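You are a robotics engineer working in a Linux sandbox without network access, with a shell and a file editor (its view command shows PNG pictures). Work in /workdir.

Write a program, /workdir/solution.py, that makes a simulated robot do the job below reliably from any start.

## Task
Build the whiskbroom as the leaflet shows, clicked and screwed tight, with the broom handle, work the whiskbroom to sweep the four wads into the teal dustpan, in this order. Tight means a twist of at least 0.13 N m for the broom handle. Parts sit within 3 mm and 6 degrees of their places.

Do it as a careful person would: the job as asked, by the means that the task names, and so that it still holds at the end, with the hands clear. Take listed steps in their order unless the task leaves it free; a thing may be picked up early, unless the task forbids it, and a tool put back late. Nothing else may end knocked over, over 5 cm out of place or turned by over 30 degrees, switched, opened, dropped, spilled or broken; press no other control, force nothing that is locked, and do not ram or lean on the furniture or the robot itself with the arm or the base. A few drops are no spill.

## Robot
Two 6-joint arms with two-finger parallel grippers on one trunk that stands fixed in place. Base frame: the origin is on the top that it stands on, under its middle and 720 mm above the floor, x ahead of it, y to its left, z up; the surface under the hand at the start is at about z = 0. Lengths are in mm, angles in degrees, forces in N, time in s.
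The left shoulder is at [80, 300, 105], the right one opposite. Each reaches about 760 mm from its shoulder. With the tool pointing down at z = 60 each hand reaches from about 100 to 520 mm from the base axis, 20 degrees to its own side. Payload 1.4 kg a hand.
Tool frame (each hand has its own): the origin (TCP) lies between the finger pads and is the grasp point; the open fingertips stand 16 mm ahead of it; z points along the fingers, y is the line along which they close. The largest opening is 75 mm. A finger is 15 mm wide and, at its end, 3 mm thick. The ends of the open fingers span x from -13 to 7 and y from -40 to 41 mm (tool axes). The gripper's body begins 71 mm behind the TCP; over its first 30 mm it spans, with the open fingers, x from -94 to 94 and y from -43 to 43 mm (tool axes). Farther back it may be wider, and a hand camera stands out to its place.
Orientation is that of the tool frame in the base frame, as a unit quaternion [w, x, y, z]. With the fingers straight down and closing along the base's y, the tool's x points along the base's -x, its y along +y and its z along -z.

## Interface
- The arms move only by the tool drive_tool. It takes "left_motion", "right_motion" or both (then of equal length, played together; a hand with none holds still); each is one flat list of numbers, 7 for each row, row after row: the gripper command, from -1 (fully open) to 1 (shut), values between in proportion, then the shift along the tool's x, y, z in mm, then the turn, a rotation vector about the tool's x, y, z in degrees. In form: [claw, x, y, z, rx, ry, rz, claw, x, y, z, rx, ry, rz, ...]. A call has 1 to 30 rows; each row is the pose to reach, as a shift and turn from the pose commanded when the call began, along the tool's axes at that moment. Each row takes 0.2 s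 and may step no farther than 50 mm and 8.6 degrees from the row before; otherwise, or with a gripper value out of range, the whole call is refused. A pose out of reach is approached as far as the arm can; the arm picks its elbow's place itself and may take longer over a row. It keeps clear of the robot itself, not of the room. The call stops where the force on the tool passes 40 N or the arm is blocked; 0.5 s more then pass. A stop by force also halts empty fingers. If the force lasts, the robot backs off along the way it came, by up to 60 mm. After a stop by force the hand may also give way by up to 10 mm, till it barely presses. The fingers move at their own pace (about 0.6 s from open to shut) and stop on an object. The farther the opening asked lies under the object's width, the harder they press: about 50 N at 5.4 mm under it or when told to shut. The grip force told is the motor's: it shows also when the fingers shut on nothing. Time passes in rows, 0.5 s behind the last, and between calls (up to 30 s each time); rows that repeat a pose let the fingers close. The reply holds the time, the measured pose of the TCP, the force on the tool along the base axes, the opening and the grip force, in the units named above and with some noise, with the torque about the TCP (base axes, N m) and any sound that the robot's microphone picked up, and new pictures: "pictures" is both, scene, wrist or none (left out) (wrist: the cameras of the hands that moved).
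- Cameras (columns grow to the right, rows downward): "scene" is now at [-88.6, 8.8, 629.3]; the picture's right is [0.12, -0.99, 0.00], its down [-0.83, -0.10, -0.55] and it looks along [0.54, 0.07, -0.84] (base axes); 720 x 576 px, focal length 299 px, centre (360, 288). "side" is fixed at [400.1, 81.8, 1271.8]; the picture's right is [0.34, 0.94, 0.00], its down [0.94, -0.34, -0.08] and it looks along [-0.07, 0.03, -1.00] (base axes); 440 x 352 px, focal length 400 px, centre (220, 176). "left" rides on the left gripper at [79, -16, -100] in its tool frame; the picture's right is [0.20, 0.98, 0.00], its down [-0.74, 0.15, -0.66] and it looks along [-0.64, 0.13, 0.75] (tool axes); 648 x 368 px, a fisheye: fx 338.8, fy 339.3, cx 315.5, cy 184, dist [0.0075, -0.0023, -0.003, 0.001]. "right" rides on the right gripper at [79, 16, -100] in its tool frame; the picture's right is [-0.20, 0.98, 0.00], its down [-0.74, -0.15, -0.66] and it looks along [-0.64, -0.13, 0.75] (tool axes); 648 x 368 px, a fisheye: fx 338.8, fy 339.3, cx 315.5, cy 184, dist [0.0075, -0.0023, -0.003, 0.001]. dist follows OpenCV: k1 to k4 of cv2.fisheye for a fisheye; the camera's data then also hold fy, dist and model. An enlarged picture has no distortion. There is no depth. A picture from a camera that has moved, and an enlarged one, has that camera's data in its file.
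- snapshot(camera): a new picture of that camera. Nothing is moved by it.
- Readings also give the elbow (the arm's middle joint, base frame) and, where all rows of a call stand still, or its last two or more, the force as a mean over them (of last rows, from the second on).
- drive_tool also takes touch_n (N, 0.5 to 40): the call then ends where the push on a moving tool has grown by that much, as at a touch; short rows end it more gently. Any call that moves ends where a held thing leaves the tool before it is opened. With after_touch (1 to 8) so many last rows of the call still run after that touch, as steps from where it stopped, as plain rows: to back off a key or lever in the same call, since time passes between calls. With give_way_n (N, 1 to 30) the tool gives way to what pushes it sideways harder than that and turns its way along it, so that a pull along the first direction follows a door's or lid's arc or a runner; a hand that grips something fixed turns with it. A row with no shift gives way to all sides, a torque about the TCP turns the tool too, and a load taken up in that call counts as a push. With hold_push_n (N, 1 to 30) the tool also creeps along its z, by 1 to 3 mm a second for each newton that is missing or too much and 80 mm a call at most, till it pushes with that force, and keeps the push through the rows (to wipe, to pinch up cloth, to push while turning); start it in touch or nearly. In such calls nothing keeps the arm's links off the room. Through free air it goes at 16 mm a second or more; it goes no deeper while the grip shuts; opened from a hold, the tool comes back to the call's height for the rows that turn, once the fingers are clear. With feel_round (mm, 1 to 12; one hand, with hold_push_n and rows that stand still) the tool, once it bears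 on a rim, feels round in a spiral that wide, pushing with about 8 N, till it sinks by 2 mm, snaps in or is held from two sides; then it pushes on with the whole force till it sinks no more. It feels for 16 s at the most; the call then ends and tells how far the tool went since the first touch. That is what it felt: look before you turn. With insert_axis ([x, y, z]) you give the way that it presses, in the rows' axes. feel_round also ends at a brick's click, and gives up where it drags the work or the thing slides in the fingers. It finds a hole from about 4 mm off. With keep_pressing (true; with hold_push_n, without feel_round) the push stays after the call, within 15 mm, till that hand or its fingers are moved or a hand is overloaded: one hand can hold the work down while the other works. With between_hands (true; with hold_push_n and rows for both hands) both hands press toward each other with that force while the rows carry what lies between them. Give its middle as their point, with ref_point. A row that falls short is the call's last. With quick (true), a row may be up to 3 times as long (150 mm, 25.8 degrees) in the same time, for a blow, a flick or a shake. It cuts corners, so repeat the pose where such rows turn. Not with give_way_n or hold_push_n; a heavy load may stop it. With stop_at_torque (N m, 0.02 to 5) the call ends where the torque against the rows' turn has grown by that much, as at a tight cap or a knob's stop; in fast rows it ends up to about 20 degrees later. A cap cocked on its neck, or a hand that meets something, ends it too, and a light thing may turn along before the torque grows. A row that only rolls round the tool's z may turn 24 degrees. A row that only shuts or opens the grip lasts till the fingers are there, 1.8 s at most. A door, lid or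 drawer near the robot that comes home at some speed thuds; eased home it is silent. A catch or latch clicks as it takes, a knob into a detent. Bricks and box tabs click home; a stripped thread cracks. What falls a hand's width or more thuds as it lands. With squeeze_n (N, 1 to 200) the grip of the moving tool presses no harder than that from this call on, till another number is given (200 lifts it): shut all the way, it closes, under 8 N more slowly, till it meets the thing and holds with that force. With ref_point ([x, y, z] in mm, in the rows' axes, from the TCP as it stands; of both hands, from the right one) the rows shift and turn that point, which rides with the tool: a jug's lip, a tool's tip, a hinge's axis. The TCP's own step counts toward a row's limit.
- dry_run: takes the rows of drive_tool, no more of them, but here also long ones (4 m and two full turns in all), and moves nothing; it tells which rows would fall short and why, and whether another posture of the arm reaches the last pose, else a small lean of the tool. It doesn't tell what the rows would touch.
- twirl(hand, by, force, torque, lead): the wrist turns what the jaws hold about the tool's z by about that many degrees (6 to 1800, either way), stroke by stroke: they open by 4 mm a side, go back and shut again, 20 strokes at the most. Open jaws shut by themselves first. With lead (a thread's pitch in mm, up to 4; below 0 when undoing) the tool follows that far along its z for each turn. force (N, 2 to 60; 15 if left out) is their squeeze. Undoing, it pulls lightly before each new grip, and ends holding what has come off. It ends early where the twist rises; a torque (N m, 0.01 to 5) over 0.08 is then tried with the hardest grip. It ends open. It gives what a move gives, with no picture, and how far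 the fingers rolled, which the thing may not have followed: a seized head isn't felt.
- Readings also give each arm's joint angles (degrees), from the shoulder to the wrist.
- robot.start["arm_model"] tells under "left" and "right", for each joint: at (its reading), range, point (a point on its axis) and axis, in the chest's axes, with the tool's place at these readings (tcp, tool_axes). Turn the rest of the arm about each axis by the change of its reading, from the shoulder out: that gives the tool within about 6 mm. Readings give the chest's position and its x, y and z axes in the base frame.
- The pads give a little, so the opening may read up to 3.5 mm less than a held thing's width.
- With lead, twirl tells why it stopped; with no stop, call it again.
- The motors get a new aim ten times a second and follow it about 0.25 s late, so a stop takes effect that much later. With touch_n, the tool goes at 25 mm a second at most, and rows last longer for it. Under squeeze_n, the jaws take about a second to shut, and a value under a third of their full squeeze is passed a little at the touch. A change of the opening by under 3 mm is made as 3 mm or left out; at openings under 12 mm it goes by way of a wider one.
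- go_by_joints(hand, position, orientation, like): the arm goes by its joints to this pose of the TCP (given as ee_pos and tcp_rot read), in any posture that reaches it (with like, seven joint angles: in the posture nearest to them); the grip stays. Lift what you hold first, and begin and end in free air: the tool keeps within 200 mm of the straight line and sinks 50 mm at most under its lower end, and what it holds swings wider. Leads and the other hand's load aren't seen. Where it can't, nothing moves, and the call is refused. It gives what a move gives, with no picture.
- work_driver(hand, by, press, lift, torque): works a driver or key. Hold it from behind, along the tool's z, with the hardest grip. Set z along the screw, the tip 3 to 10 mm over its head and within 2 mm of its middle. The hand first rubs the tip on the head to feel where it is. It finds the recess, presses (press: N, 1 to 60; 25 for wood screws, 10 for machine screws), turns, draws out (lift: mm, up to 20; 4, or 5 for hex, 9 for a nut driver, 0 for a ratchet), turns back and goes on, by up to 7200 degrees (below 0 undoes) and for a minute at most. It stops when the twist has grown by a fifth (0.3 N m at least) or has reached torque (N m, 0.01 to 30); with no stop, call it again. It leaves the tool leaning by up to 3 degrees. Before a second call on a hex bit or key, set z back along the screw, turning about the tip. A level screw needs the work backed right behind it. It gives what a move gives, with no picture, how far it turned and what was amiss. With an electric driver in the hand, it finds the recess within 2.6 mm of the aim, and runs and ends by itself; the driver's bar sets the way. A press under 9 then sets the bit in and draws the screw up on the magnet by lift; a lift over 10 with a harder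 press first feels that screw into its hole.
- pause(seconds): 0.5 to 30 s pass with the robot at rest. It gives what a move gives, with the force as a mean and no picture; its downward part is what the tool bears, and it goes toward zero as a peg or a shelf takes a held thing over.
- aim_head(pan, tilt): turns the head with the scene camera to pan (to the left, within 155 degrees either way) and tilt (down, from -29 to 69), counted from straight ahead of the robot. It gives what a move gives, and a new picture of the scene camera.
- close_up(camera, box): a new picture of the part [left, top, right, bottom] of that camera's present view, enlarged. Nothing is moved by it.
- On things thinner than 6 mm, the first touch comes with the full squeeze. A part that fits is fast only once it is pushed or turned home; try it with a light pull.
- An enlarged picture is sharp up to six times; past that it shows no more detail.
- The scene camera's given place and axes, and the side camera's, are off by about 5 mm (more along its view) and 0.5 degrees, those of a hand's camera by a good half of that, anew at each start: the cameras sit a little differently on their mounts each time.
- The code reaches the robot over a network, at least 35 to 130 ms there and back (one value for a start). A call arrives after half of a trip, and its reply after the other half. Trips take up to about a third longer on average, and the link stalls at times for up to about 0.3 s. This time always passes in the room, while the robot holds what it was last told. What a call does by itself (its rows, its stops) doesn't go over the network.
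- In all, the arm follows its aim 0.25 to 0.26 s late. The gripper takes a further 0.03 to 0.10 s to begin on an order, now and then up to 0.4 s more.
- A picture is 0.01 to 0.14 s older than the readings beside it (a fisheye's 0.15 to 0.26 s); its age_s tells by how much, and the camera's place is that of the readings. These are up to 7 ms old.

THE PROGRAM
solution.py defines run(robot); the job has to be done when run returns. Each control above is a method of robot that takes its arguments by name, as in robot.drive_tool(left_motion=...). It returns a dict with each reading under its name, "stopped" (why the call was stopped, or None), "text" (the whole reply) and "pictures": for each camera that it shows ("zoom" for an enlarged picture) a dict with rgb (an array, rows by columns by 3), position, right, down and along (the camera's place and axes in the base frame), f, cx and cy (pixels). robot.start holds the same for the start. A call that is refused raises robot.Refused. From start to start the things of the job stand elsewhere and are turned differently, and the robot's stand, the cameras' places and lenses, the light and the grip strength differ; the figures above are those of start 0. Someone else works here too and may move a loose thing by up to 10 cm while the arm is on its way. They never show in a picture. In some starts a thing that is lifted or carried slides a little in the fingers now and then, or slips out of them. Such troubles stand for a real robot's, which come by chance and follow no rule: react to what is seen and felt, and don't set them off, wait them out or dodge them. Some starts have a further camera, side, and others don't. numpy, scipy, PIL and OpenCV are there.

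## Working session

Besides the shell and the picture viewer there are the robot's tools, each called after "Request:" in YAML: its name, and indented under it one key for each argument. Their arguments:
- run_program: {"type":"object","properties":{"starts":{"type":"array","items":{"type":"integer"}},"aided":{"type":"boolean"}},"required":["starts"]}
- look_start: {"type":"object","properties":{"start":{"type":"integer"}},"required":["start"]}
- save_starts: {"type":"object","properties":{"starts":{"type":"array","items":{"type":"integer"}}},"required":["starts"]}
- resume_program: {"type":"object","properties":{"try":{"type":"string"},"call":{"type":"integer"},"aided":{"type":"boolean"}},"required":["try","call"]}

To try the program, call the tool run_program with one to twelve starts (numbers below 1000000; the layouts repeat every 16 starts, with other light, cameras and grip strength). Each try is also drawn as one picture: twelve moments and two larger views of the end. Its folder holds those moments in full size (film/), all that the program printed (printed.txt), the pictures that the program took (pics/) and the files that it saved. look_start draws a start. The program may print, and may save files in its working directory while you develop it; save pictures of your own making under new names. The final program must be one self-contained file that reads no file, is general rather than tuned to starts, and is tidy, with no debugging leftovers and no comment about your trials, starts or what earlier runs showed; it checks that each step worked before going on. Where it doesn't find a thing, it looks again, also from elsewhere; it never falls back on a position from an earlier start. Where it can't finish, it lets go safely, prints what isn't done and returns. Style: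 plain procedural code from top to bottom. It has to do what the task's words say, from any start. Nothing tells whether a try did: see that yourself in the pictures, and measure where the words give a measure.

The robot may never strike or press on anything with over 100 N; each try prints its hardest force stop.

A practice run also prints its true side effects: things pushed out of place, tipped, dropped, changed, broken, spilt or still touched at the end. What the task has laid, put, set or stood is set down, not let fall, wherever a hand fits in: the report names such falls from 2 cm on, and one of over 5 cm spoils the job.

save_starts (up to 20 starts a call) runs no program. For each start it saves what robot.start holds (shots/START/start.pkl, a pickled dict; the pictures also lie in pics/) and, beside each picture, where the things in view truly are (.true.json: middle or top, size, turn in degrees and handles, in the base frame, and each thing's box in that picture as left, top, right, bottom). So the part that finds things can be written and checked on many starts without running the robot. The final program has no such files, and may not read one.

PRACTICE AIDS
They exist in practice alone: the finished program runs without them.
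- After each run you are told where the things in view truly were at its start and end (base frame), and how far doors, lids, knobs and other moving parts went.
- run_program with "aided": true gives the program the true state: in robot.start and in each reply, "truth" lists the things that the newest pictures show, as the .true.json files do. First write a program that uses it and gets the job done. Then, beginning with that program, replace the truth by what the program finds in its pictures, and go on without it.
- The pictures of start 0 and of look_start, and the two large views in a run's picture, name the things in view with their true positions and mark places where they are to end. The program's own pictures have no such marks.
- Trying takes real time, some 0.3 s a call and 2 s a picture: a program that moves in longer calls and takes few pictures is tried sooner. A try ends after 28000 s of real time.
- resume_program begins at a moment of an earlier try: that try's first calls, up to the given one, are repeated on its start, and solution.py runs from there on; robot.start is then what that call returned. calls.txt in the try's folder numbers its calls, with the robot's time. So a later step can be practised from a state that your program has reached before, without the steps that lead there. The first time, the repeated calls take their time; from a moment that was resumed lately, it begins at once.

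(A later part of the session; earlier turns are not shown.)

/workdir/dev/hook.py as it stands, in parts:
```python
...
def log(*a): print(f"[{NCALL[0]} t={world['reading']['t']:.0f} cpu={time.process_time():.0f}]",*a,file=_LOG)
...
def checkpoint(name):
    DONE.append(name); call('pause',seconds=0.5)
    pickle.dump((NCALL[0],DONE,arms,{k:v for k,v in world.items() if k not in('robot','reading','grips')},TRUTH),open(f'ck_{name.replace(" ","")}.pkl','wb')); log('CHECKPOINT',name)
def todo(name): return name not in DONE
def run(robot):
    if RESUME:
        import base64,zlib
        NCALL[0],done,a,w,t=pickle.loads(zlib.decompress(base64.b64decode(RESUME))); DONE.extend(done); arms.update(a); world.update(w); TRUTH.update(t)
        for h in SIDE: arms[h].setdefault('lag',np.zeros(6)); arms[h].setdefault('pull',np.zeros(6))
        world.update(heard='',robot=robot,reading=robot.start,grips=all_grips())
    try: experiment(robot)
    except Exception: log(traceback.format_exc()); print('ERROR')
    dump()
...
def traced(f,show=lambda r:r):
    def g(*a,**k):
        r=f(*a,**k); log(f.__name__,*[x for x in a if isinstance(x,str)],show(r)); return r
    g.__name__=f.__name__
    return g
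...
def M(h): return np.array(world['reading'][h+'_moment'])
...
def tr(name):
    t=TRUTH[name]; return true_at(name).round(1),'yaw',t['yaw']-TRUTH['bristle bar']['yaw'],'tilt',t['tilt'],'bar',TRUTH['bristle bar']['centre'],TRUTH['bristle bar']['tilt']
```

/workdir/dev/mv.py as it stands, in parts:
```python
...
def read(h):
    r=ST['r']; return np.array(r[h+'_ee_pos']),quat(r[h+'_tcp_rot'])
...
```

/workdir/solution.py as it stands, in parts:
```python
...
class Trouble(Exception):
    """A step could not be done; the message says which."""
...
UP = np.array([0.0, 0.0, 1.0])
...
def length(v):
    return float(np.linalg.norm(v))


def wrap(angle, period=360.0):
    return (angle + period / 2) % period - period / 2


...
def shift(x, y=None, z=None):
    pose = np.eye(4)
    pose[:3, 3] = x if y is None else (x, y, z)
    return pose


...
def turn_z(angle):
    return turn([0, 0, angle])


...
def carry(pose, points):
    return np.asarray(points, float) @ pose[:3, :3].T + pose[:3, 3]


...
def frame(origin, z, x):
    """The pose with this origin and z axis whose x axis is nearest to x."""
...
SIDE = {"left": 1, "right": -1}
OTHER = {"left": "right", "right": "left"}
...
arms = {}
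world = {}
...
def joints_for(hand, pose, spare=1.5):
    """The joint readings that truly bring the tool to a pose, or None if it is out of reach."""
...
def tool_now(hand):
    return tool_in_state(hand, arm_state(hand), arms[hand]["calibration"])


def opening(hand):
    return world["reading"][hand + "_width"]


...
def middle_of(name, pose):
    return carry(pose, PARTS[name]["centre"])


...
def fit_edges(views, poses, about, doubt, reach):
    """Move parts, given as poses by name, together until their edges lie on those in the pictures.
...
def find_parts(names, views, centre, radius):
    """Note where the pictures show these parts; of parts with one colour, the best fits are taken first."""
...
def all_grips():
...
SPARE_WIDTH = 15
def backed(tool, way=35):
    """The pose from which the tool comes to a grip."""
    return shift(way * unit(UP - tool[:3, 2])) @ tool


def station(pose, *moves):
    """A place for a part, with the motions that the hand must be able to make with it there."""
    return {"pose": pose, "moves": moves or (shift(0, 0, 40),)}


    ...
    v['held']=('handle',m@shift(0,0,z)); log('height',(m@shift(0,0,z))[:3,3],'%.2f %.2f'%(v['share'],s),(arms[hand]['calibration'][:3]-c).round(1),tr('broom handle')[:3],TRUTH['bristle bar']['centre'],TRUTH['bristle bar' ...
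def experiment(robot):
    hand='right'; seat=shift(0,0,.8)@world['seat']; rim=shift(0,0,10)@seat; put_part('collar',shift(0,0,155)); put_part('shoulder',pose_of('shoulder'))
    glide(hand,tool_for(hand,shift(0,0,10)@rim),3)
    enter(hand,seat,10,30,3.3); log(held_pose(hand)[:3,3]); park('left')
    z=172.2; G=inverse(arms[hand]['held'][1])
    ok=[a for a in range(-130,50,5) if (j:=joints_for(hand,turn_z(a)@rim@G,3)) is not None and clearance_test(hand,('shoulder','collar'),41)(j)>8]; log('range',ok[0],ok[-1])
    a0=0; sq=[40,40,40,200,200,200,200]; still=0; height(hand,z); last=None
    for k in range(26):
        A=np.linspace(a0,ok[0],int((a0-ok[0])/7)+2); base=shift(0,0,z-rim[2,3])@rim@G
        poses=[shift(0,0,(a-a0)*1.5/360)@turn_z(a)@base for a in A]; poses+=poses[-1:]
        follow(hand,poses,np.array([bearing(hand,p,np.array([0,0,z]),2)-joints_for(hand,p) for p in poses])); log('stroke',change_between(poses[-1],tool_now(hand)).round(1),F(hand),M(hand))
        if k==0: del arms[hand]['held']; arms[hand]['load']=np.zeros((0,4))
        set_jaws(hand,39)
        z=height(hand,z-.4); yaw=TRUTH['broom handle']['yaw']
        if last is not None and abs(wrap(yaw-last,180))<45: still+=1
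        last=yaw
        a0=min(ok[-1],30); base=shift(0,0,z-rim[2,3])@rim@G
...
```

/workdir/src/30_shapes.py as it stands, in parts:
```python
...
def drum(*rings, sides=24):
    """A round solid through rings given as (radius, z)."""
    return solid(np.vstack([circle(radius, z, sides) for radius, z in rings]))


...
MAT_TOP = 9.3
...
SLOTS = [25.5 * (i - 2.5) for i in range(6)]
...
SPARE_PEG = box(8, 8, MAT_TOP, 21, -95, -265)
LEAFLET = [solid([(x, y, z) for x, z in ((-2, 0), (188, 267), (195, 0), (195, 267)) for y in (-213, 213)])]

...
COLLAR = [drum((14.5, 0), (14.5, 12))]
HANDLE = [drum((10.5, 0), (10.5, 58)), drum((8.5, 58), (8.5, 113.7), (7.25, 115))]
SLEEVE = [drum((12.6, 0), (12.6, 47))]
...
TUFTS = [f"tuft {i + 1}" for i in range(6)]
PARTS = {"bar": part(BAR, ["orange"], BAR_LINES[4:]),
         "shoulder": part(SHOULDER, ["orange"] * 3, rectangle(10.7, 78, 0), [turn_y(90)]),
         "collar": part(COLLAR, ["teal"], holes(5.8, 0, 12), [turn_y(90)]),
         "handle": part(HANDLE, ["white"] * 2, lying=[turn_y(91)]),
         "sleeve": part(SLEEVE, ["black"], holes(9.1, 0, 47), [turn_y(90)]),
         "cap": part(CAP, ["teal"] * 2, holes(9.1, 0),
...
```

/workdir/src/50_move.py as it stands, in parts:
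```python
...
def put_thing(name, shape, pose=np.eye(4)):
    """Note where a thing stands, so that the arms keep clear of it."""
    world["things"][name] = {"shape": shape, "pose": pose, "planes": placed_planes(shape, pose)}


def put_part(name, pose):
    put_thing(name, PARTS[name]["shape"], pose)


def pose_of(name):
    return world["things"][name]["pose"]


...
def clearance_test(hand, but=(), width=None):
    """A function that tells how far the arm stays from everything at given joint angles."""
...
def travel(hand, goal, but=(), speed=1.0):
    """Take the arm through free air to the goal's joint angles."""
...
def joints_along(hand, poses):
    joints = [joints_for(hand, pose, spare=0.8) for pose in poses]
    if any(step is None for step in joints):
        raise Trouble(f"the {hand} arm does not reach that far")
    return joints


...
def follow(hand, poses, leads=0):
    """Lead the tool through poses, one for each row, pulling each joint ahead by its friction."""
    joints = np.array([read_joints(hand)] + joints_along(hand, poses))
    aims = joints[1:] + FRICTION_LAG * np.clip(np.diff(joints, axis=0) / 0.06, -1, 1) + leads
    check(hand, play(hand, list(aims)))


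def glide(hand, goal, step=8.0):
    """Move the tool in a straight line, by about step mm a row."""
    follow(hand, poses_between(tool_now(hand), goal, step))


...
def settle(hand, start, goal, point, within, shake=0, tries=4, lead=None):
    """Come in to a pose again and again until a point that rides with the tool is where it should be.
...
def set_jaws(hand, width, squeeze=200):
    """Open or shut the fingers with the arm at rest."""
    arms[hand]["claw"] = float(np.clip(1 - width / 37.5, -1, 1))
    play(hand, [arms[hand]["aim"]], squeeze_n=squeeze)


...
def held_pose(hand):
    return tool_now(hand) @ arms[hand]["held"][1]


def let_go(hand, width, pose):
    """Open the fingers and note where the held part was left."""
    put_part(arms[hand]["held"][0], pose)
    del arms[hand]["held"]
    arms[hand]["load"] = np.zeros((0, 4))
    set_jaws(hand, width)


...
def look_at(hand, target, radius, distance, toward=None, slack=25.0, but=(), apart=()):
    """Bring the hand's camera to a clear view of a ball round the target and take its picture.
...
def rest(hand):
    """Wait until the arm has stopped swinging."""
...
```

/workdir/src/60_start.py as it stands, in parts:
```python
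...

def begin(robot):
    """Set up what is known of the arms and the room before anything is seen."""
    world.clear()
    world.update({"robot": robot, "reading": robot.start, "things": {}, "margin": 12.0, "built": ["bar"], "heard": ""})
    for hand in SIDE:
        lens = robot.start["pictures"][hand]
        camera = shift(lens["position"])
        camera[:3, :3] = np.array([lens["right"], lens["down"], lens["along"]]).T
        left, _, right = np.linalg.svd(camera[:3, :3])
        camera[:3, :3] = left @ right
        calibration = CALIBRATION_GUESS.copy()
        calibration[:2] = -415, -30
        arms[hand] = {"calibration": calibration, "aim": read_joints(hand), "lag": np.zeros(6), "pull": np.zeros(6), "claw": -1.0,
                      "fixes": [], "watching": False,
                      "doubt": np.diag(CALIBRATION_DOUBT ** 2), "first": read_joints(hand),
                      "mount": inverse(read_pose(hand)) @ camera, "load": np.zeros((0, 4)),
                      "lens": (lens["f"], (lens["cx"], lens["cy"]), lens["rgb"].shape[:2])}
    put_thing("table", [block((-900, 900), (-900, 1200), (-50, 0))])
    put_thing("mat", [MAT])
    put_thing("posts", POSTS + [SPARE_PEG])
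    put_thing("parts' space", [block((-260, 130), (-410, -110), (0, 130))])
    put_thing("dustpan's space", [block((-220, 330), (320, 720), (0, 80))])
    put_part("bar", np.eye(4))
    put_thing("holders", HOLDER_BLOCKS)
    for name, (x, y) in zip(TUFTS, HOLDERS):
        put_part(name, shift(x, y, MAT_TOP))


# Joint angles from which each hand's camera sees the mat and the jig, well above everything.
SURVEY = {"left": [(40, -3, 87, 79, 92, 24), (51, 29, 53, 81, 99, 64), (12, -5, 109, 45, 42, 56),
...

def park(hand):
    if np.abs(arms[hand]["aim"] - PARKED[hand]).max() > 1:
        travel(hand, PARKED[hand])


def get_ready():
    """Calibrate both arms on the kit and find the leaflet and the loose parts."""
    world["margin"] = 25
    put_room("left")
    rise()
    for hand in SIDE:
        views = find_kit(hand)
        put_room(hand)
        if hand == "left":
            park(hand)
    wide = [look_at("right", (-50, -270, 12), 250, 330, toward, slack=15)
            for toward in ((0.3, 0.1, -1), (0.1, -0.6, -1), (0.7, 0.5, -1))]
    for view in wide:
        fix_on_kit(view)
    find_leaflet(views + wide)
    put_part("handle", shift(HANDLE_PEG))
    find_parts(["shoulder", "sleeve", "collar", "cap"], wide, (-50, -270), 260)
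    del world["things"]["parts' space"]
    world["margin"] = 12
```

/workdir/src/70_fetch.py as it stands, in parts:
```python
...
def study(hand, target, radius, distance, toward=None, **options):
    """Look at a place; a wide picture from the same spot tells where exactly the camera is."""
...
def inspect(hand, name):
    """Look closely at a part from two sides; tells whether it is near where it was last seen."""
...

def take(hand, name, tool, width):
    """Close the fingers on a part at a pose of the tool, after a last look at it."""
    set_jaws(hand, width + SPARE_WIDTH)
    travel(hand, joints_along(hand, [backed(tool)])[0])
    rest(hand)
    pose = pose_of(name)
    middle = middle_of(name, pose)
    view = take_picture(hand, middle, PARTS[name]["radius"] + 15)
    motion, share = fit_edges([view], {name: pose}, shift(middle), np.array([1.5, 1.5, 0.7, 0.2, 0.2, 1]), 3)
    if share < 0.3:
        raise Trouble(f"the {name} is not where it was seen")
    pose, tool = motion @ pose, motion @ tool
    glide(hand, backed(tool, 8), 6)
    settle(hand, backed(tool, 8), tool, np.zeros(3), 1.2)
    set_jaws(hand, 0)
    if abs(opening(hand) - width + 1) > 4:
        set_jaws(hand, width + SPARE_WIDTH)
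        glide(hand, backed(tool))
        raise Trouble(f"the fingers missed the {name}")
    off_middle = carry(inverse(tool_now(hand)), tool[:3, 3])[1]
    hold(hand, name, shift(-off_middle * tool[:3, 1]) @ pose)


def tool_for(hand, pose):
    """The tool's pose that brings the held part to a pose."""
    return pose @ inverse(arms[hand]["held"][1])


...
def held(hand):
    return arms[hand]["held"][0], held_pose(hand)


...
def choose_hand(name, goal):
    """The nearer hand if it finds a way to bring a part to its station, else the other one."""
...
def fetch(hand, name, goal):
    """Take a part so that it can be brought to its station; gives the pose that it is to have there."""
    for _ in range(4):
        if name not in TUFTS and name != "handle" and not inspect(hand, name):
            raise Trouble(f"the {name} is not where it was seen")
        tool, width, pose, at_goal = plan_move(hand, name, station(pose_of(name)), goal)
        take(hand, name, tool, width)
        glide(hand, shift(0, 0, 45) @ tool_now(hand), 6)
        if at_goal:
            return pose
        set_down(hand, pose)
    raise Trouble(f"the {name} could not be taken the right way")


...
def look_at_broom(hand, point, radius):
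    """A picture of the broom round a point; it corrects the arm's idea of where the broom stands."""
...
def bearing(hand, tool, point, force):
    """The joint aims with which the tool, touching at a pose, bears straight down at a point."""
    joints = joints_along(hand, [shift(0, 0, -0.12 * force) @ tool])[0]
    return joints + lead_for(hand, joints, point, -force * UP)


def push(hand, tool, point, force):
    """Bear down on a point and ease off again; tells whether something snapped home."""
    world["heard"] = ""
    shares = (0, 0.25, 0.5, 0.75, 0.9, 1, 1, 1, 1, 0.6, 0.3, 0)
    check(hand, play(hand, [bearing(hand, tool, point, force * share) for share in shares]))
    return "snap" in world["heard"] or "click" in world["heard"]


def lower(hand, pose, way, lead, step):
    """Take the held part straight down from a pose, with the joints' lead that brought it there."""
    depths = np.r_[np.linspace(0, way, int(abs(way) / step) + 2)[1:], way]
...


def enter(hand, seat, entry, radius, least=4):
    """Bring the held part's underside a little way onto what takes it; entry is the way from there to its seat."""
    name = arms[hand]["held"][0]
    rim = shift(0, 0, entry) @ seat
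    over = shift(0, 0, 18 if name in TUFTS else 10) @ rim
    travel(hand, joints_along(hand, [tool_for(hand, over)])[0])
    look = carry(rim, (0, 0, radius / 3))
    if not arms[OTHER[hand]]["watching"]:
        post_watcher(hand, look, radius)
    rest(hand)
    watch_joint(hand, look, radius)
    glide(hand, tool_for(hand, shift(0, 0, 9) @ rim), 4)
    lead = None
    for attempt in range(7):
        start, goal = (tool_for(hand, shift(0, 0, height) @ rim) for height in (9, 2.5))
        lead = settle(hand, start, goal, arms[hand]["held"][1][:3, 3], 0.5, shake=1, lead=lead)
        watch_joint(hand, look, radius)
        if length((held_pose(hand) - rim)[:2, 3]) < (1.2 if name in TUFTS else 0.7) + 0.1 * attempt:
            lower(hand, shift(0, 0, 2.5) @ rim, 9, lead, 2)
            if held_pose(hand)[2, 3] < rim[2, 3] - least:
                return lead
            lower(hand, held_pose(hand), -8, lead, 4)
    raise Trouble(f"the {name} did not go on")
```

View /workdir/v/b.png

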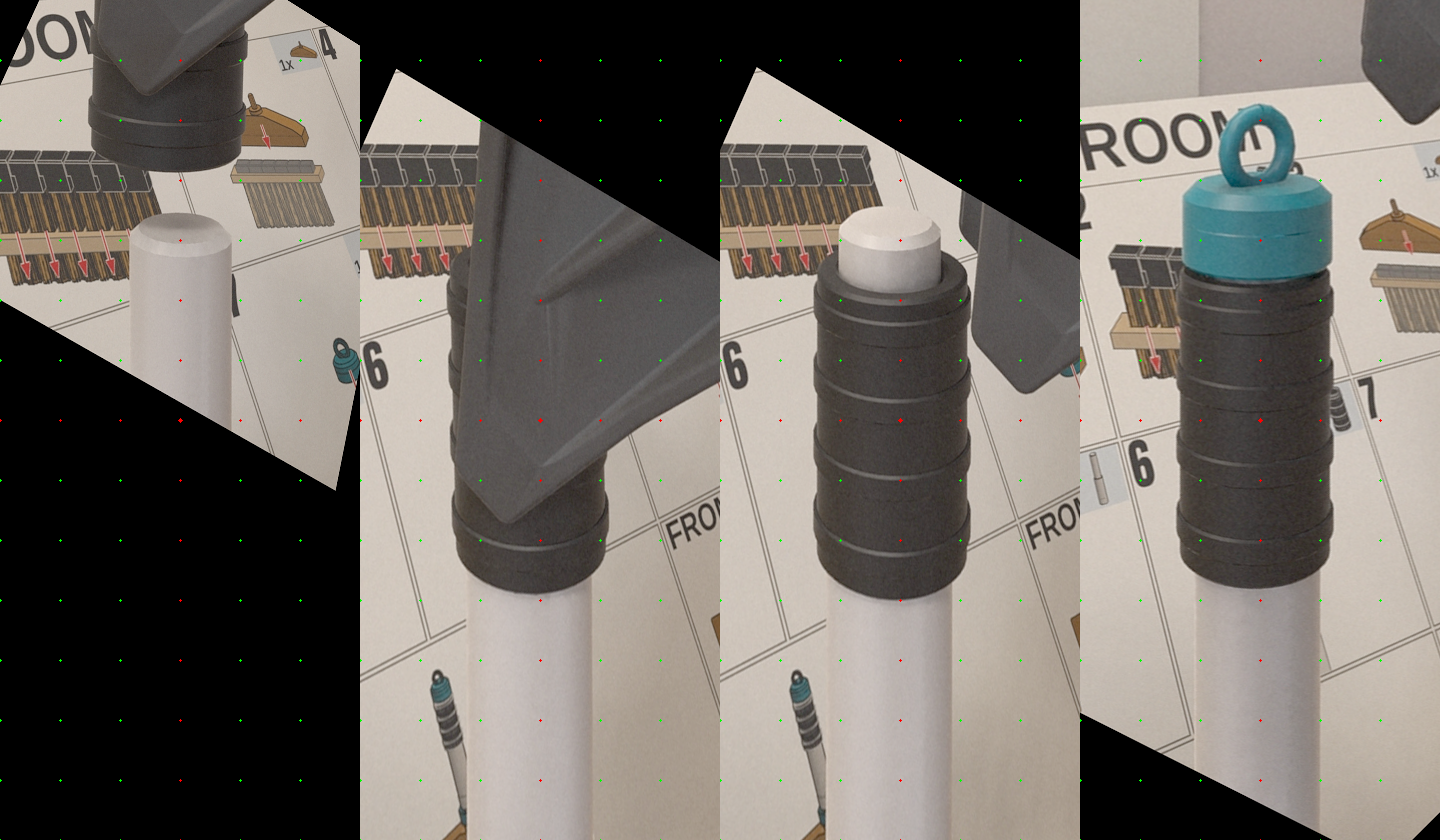

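```bash
cd /workdir && python - <<'E'
import re
def sub(f,a,b,n=1):
    s=open(f).read(); assert s.count(a)>=1,(f,a); open(f,'w').write(s.replace(a,b) if n==0 else s.replace(a,b,n))
sub('src/30_shapes.py','HANDLE = [drum((10.5, 0), (10.5, 58)), drum((8.5, 58), (8.5, 113.7), (7.25, 115))]','HANDLE = [drum((10.5, 0), (10.5, 59.8)), drum((8.5, 59.8), (8.5, 113.7), (7.25, 115))]')
sub('src/30_shapes.py','for x, z in ((-2, 0), (188, 267), (195, 0), (195, 267)) for y in (-213, 213)])]','for x, z in ((-9, 0), (183, 270), (198, 0), (198, 270)) for y in (-217, 217)])]')
sub('src/50_move.py','''    put_thing(name, PARTS[name]["shape"], pose)
''','''    put_thing(name, PARTS[name]["shape"], pose)
    world["last seen"][name] = middle_of(name, pose)
''')
sub('src/50_move.py','''def let_go(hand, width, pose):
    """Open the fingers and note where the held part was left."""
    put_part(arms[hand]["held"][0], pose)
    del arms[hand]["held"]
    arms[hand]["load"] = np.zeros((0, 4))
    set_jaws(hand, width)
''','''def note_release(hand, pose):
    """Note that the held part is no longer in the hand but at a pose."""
    put_part(arms[hand].pop("held")[0], pose)
    arms[hand]["load"] = np.zeros((0, 4))


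def let_go(hand, width, pose):
    note_release(hand, pose)
    set_jaws(hand, width)
''')
sub('src/60_start.py','''    world.update({"robot": robot, "reading": robot.start, "things": {}, "margin": 12.0, "built": ["bar"], "heard": ""})''','''    world.update({"robot": robot, "reading": robot.start, "things": {}, "margin": 12.0, "built": ["bar"], "heard": "",
                  "last seen": {name: PARTS_MIDDLE for name in PARTS}, "in holder": {"handle", *TUFTS}, "searches": 0})''')
sub('src/60_start.py','''        put_part(name, shift(x, y, MAT_TOP))

''','''        put_part(name, shift(x, y, MAT_TOP))
    world["grips"] = all_grips()

''')
sub('src/60_start.py','''

def begin(robot):''','''
PARTS_MIDDLE = np.array([-50, -270, 12.0])


def begin(robot):''')
sub('src/60_start.py','''0.7))



def park''','''0.7))


def park''')
sub('src/60_start.py','''look_at("right", (-50, -270, 12), 250''','''look_at("right", PARTS_MIDDLE, 250''')
sub('src/60_start.py','''    find_parts(["shoulder", "sleeve", "collar", "cap"], wide, (-50, -270), 260)
    del world["things"]["parts' space"]
    world["margin"] = 12
''','''    loose = ["shoulder", "sleeve", "collar", "cap"]
    find_parts(loose, wide, PARTS_MIDDLE, 260)
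    del world["things"]["parts' space"]
    world["margin"] = 12
    for name in loose:
        if name not in world["things"]:
            search(name)
''')
s=open('src/70_fetch.py').read()
s=s.replace('''def take(hand, name, tool, width):''','''def search(name):
    """Find a part anew, first near where it was last seen and then all over the table."""
    world["things"].pop(name, None)
    world["in holder"].discard(name)
    last = world["last seen"][name]
    areas = [(x, y) for x in (-200, 0) for y in (-350, -120, 120, 350)]
    areas.sort(key=lambda area: length(area - last[:2]))
    for centre, radius in [(last[:2], 140), (last[:2], 250)] + [(area, 180) for area in areas]:
        hand = "left" if centre[1] > 0 else "right"
        park(OTHER[hand])
        put_thing("parts' space", [drum((radius, 0), (radius, 80))], shift(*centre, 0))
        world["searches"] += 1
        views = []
        for around in (-110, 0, 110):
            toward = carry(turn_z(around + wrap(37 * world["searches"], 90)), (0.45, 0, -1))
            try:
                views.append(study(hand, (*centre, 12), radius, 170 + 0.6 * radius, toward, slack=15))
            except Trouble:
                continue
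        del world["things"]["parts' space"]
        if len(views) > 1:
            find_parts([name], views, centre, radius)
        if name in world["things"]:
            return
    raise Trouble(f"the {name} was not found")


def take(hand, name, tool, width):''')
s=s.replace('''    set_jaws(hand, width + SPARE_WIDTH)
    travel(hand, joints_along(hand, [backed(tool)])[0])
    rest(hand)
    pose = pose_of(name)''','''    set_jaws(hand, width + SPARE_WIDTH)
    travel(hand, joints_along(hand, [backed(tool)])[0])
    rest(hand)
    pose = pose_of(name)''')
s=s.replace('''    if share < 0.3:
        raise Trouble(f"the {name} is not where it was seen")
    pose, tool''','''    if share < 0.3:
        world["things"].pop(name)
        raise Trouble(f"the {name} is not where it was seen")
    pose, tool''')
s=s.replace('''        glide(hand, backed(tool))
        raise Trouble(f"the fingers missed the {name}")''','''        glide(hand, backed(tool))
        world["things"].pop(name)
        raise Trouble(f"the fingers missed the {name}")
    world["in holder"].discard(name)
    arms[hand]["gripped"] = opening(hand)''')
s=s.replace('''        if name not in TUFTS and name != "handle" and not inspect(hand, name):''','''        if name not in world["in holder"] and not inspect(hand, name):''')
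s=s.replace('''def enter(hand, seat, entry, radius, least=4):
    """Bring the held part's underside a little way onto what takes it; entry is the way from there to its seat."""''','''def enter(hand, seat, entry, radius, least):
    """Bring the held part's underside onto what takes it, by least mm or more, and give the joints' lead.

    entry is the way from their first meeting to the seat.
    """''')
s+='''

# ---------------------------------------------------------------- building the broom

# For each part: the height of its seat, the way that it goes in to get there, how far it must go
# in without a push, the size of the view on the joint, and the pushes with which it snaps home.
JOINTS = {**{name: (16.7, 84.3, 4, 60, (17, 24, 30)) for name in TUFTS},
          "shoulder": (101, 12.7, 4, 90, (20, 26, 32)),
          "collar": (155, 22, 4, 35, ()),
          "handle": (167.5, 9.5, 3.3, 30, ()),
          "sleeve": (227.3, 55.2, 3.5, 30, ()),
          "cap": (274.7, 7.8, 2, 30, (12, 17, 24))}
SLOT_OF = dict(zip(TUFTS, (3, 4, 5, 0, 1, 2)))
ORDER = [TUFTS[i] for i in (0, 3, 1, 4, 5, 2)] + ["shoulder", "collar", "handle", "sleeve", "cap"]
TUFT_DROP = 18
LEAST_TWIST = 0.17


def holder_of(name):
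    return next((hand for hand in SIDE if arms[hand].get("held", [None])[0] == name), None)


def bring(name):
    """Have a part in a hand, held so that it can be fitted; gives the hand and the part's seat."""
    if holder_of(name) is None:
        height, entry = JOINTS[name][:2]
        if name not in world["things"]:
            search(name)
        if name in TUFTS:
            goal = station(shift(0, SLOTS[SLOT_OF[name]], height + TUFT_DROP), shift(0, 0, 85))
        else:
            strokes = [turn_z(-angle) for angle in (30, 60, 90) if name == "handle"]
            goal = station(shift(0, 0, height), shift(0, 0, entry + 10), *strokes)
        world["seat"] = fetch(choose_hand(name, goal), name, goal)
        world["seat"][2, 3] = height
    return holder_of(name), world["seat"]


def press_tuft(hand, name):
    """Press a tuft that stands in its slot home with the shut fingertips."""
    tool, tip = tool_now(hand), np.array([5, 0, 15.5])
    set_jaws(hand, 0)
    top = frame(carry(pose_of(name), (0, 0, 97)), tool[:3, 2], tool[:3, 0]) @ shift(-tip)
    glide(hand, shift(0, 0, 10) @ top, 5)
    settle(hand, shift(0, 0, 10) @ top, shift(0, 0, 3) @ top, tip, 1.5)
    snapped = any(push(hand, top, carry(top, tip), force) for force in JOINTS[name][4])
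    glide(hand, shift(0, 0, 30) @ top, 6)
    return snapped


def height_seen(hand, name, pose, radius):
    """How high a part that is about at a pose on the broom truly sits, or None if it is not there."""
    view = look_at_broom(hand, pose[:3, 3] + 2.5 * UP if name == "handle" else middle_of(name, pose), radius)
    motion, share = fit_edges([view], {name: pose}, pose, np.array([0.3, 0.3, 3, 0.5, 0.5, 0.01]), 2.5)
    return (motion @ pose)[2, 3] if share > 0.3 else None


def screw_on(hand, seat):
    """Turn the handle down its stud, stroke by stroke with the whole hand going round it, until it is tight."""
    park(OTHER[hand])
    height = held_pose(hand)[2, 3]
    grip = shift(0, 0, -seat[2, 3]) @ tool_for(hand, seat)
    note_release(hand, held_pose(hand))
    clearance = clearance_test(hand, ("shoulder", "collar", "handle"), 41)

    def farthest(angles):
        for angle, beyond in zip(angles, angles[1:]):
            joints = joints_for(hand, shift(0, 0, height) @ turn_z(beyond) @ grip, 3)
            if joints is None or clearance(joints) < 8:
                return angle
        return angles[-1]

    begin_at, end_at = farthest(range(0, 45, 5)), farthest(range(0, -135, -5))
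    angle, twists, tight = 0, [], 0
    for _ in range(int(2400 / max(begin_at - end_at, 40))):
        angles = np.r_[np.linspace(angle, end_at, (angle - end_at) // 7 + 2), end_at]
        poses = [shift(0, 0, height + (a - angle) * 1.5 / 360) @ turn_z(a) @ grip for a in angles]
        follow(hand, poses, np.array([bearing(hand, pose, height * UP, 2) - joints_for(hand, pose) for pose in poses]))
        twists.append(world["reading"][hand + "_moment"][2])
        set_jaws(hand, 39)
        seen = height_seen(hand, "handle", shift(0, 0, max(height - 0.4, seat[2, 3])), 28)
        height = height if seen is None else seen
        tight += twists[-1] > np.percentile(twists, 30) + LEAST_TWIST and height < seat[2, 3] + 2
        angle = begin_at if tight < 2 else (begin_at + end_at) // 2
        angles = np.r_[np.linspace(end_at, angle, (angle - end_at) // 7 + 2), angle]
        follow(hand, [shift(0, 0, height) @ turn_z(a) @ grip for a in angles])
        if tight == 2:
            put_part("handle", seat)
            glide(hand, tool_now(hand) @ shift(0, 0, -35), 6)
            return
        set_jaws(hand, 0, 40)
    raise Trouble("the handle did not get tight")


def fit(name):
    """Fetch a part and put it on the broom."""
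    hand, seat = bring(name)
    _, entry, least, radius, forces = JOINTS[name]
    lead = enter(hand, seat, entry, radius, least)
    if name == "handle":
        screw_on(hand, seat)
    elif name in TUFTS:
        lower(hand, shift(0, 0, entry - 7) @ seat, entry - 7 - TUFT_DROP, lead, 5)
        let_go(hand, opening(hand) + 10, seat)
        glide(hand, shift(0, 0, 15) @ tool_now(hand), 6)
        if not (press_tuft(hand, name) or press_tuft(hand, name)):
            world["things"].pop(name)
            raise Trouble(f"the {name} did not click")
    else:
        lower(hand, shift(0, 0, entry - 6.5) @ seat, entry - 6.5, lead, 3)
        if not any(push(hand, tool_for(hand, seat), seat[:3, 3], force) for force in forces or (6,)) and forces:
            raise Trouble(f"the {name} did not click")
        let_go(hand, opening(hand) + SPARE_WIDTH, seat)
        glide(hand, backed(tool_now(hand)) if name in ("shoulder", "collar") else tool_now(hand) @ shift(0, 0, -35), 6)
        if not forces:
            seen = height_seen(OTHER[hand], name, seat, radius)
            if seen is None or abs(seen - seat[2, 3]) > 2.5:
                print("seat check", name, seen)
    world["built"].append(name)


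def get_clear():
    """After a trouble, note what has slipped from the fingers and lift the hands that are not watching."""
    for hand in SIDE:
        rest(hand)
        if "held" in arms[hand] and opening(hand) < arms[hand]["gripped"] - 4:
            name = held(hand)[0]
            note_release(hand, held_pose(hand))
            del world["things"][name]
        if "held" in arms[hand] and length(held_pose(hand)[:2, 3]) < 90:
            name, pose = held(hand)
            rise_by = sum(JOINTS[name][:2]) + 10 - pose[2, 3]
            if rise_by > 0:
                glide(hand, shift(0, 0, rise_by) @ tool_now(hand), 4)
        arms[hand]["watching"] = False


def persist(step, *arguments):
    """Try a step again after troubles, a few times."""
    for attempts_left in range(5, -1, -1):
        try:
            return step(*arguments)
        except Trouble as trouble:
            print(trouble)
            get_clear()
            if not attempts_left:
                raise
'''
open('src/70_fetch.py','w').write(s)
E
python - <<'E'
s=open('/workdir/dev/hook.py').read()
s+='''
_print=print
def print(*a): log('PRINT',*a)
FULL={'shoulder':'broom shoulder','sleeve':'grip sleeve','collar':'broom collar','cap':'hanging cap','handle':'broom handle'}
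height_seen=traced(height_seen,lambda r:(r if r is None else round(r,1),M('right')[2]))
search=traced(search,lambda r:'')
set_down=traced(set_down,lambda r:'')
'''
s=s.replace("except Exception: log(traceback.format_exc()); print('ERROR')","except Exception: log(traceback.format_exc()); _print('ERROR')")
s=s.replace("world.update(heard='',","world.setdefault('last seen',{}); world.setdefault('searches',0); world.setdefault('in holder',set())\n        world.update(heard='',")
open('/workdir/dev/hook.py','w').write(s)
open('/workdir/dev/e10.py','w').write('''def experiment(robot):
    if todo('ready'):
        begin(robot); get_ready(); checkpoint('ready')
    for name in ORDER:
        if todo(name):
            persist(fit,name)
            if name in FULL and FULL[name] in TRUTH: log('TRUTH',name,tr(FULL[name]))
            checkpoint(name)
''')
E
./mk e10 && python -m pyflakes solution.py 2>/dev/null | head; grep -n "fit\b" src/*.py | grep -v "^src/70" | head -20
```

```text
src/20_arm.py:162:    def misfit(c):
src/20_arm.py:172:    fit = least_squares(misfit, arm["calibration"], x_scale=np.minimum(CALIBRATION_DOUBT, 3), max_nfev=8)
src/20_arm.py:173:    arm["calibration"], arm["doubt"] = fit.x, np.linalg.inv(fit.jac.T @ fit.jac)
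src/40_see.py:132:def robust_fit(misfit, size, scale, prior):
src/40_see.py:133:    """Gauss-Newton from zero with Cauchy weights: the solution, its misfit and its information."""
src/40_see.py:136:        error, held = misfit(x), prior(x)
src/40_see.py:137:        slopes = np.array([(misfit(x + d) - error) / 0.01 for d in np.eye(size) * 0.01]).T
src/40_see.py:142:    return x, misfit(x), information
src/40_see.py:159:    """How badly the colours of the kit and the table fit the picture if its camera is nudged in these ways."""
src/40_see.py:212:        change, error, information = robust_fit(
src/45_parts.py:130:    """Shift and turn a pose along some of the six axes for as long as the colours fit better."""
src/45_parts.py:180:        def misfit(x):
src/45_parts.py:184:        step, error, _ = robust_fit(misfit, 6, span / 2.5 / noise, lambda x: (change + x) / doubt)
src/45_parts.py:189:def refit(name, views, pose, reach=3.0):
src/45_parts.py:214:            fitted, share = refit(name, views, start)
src/45_parts.py:230:                    pose, fit = best_pose(name, views, place)
src/45_parts.py:231:                    results.append((fit, name, pose))
src/45_parts.py:232:                    tried += [middle_of(name, pose)[:2]] * int(fit > 0.6)
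src/45_parts.py:234:        for fit, name, pose in sorted(results, key=lambda result: -result[0]):
src/45_parts.py:235:            if fit > 0.45 and name not in taken and all(length(middle_of(name, pose) - other) > 15 for other in taken.values()):
```

```bash
cd /workdir && sed -i 's/^def fit(name):/def add_part(name):/' src/70_fetch.py && sed -i 's/persist(fit,/persist(add_part,/' dev/e10.py && ./mk e10
```

```text
(no output)
```

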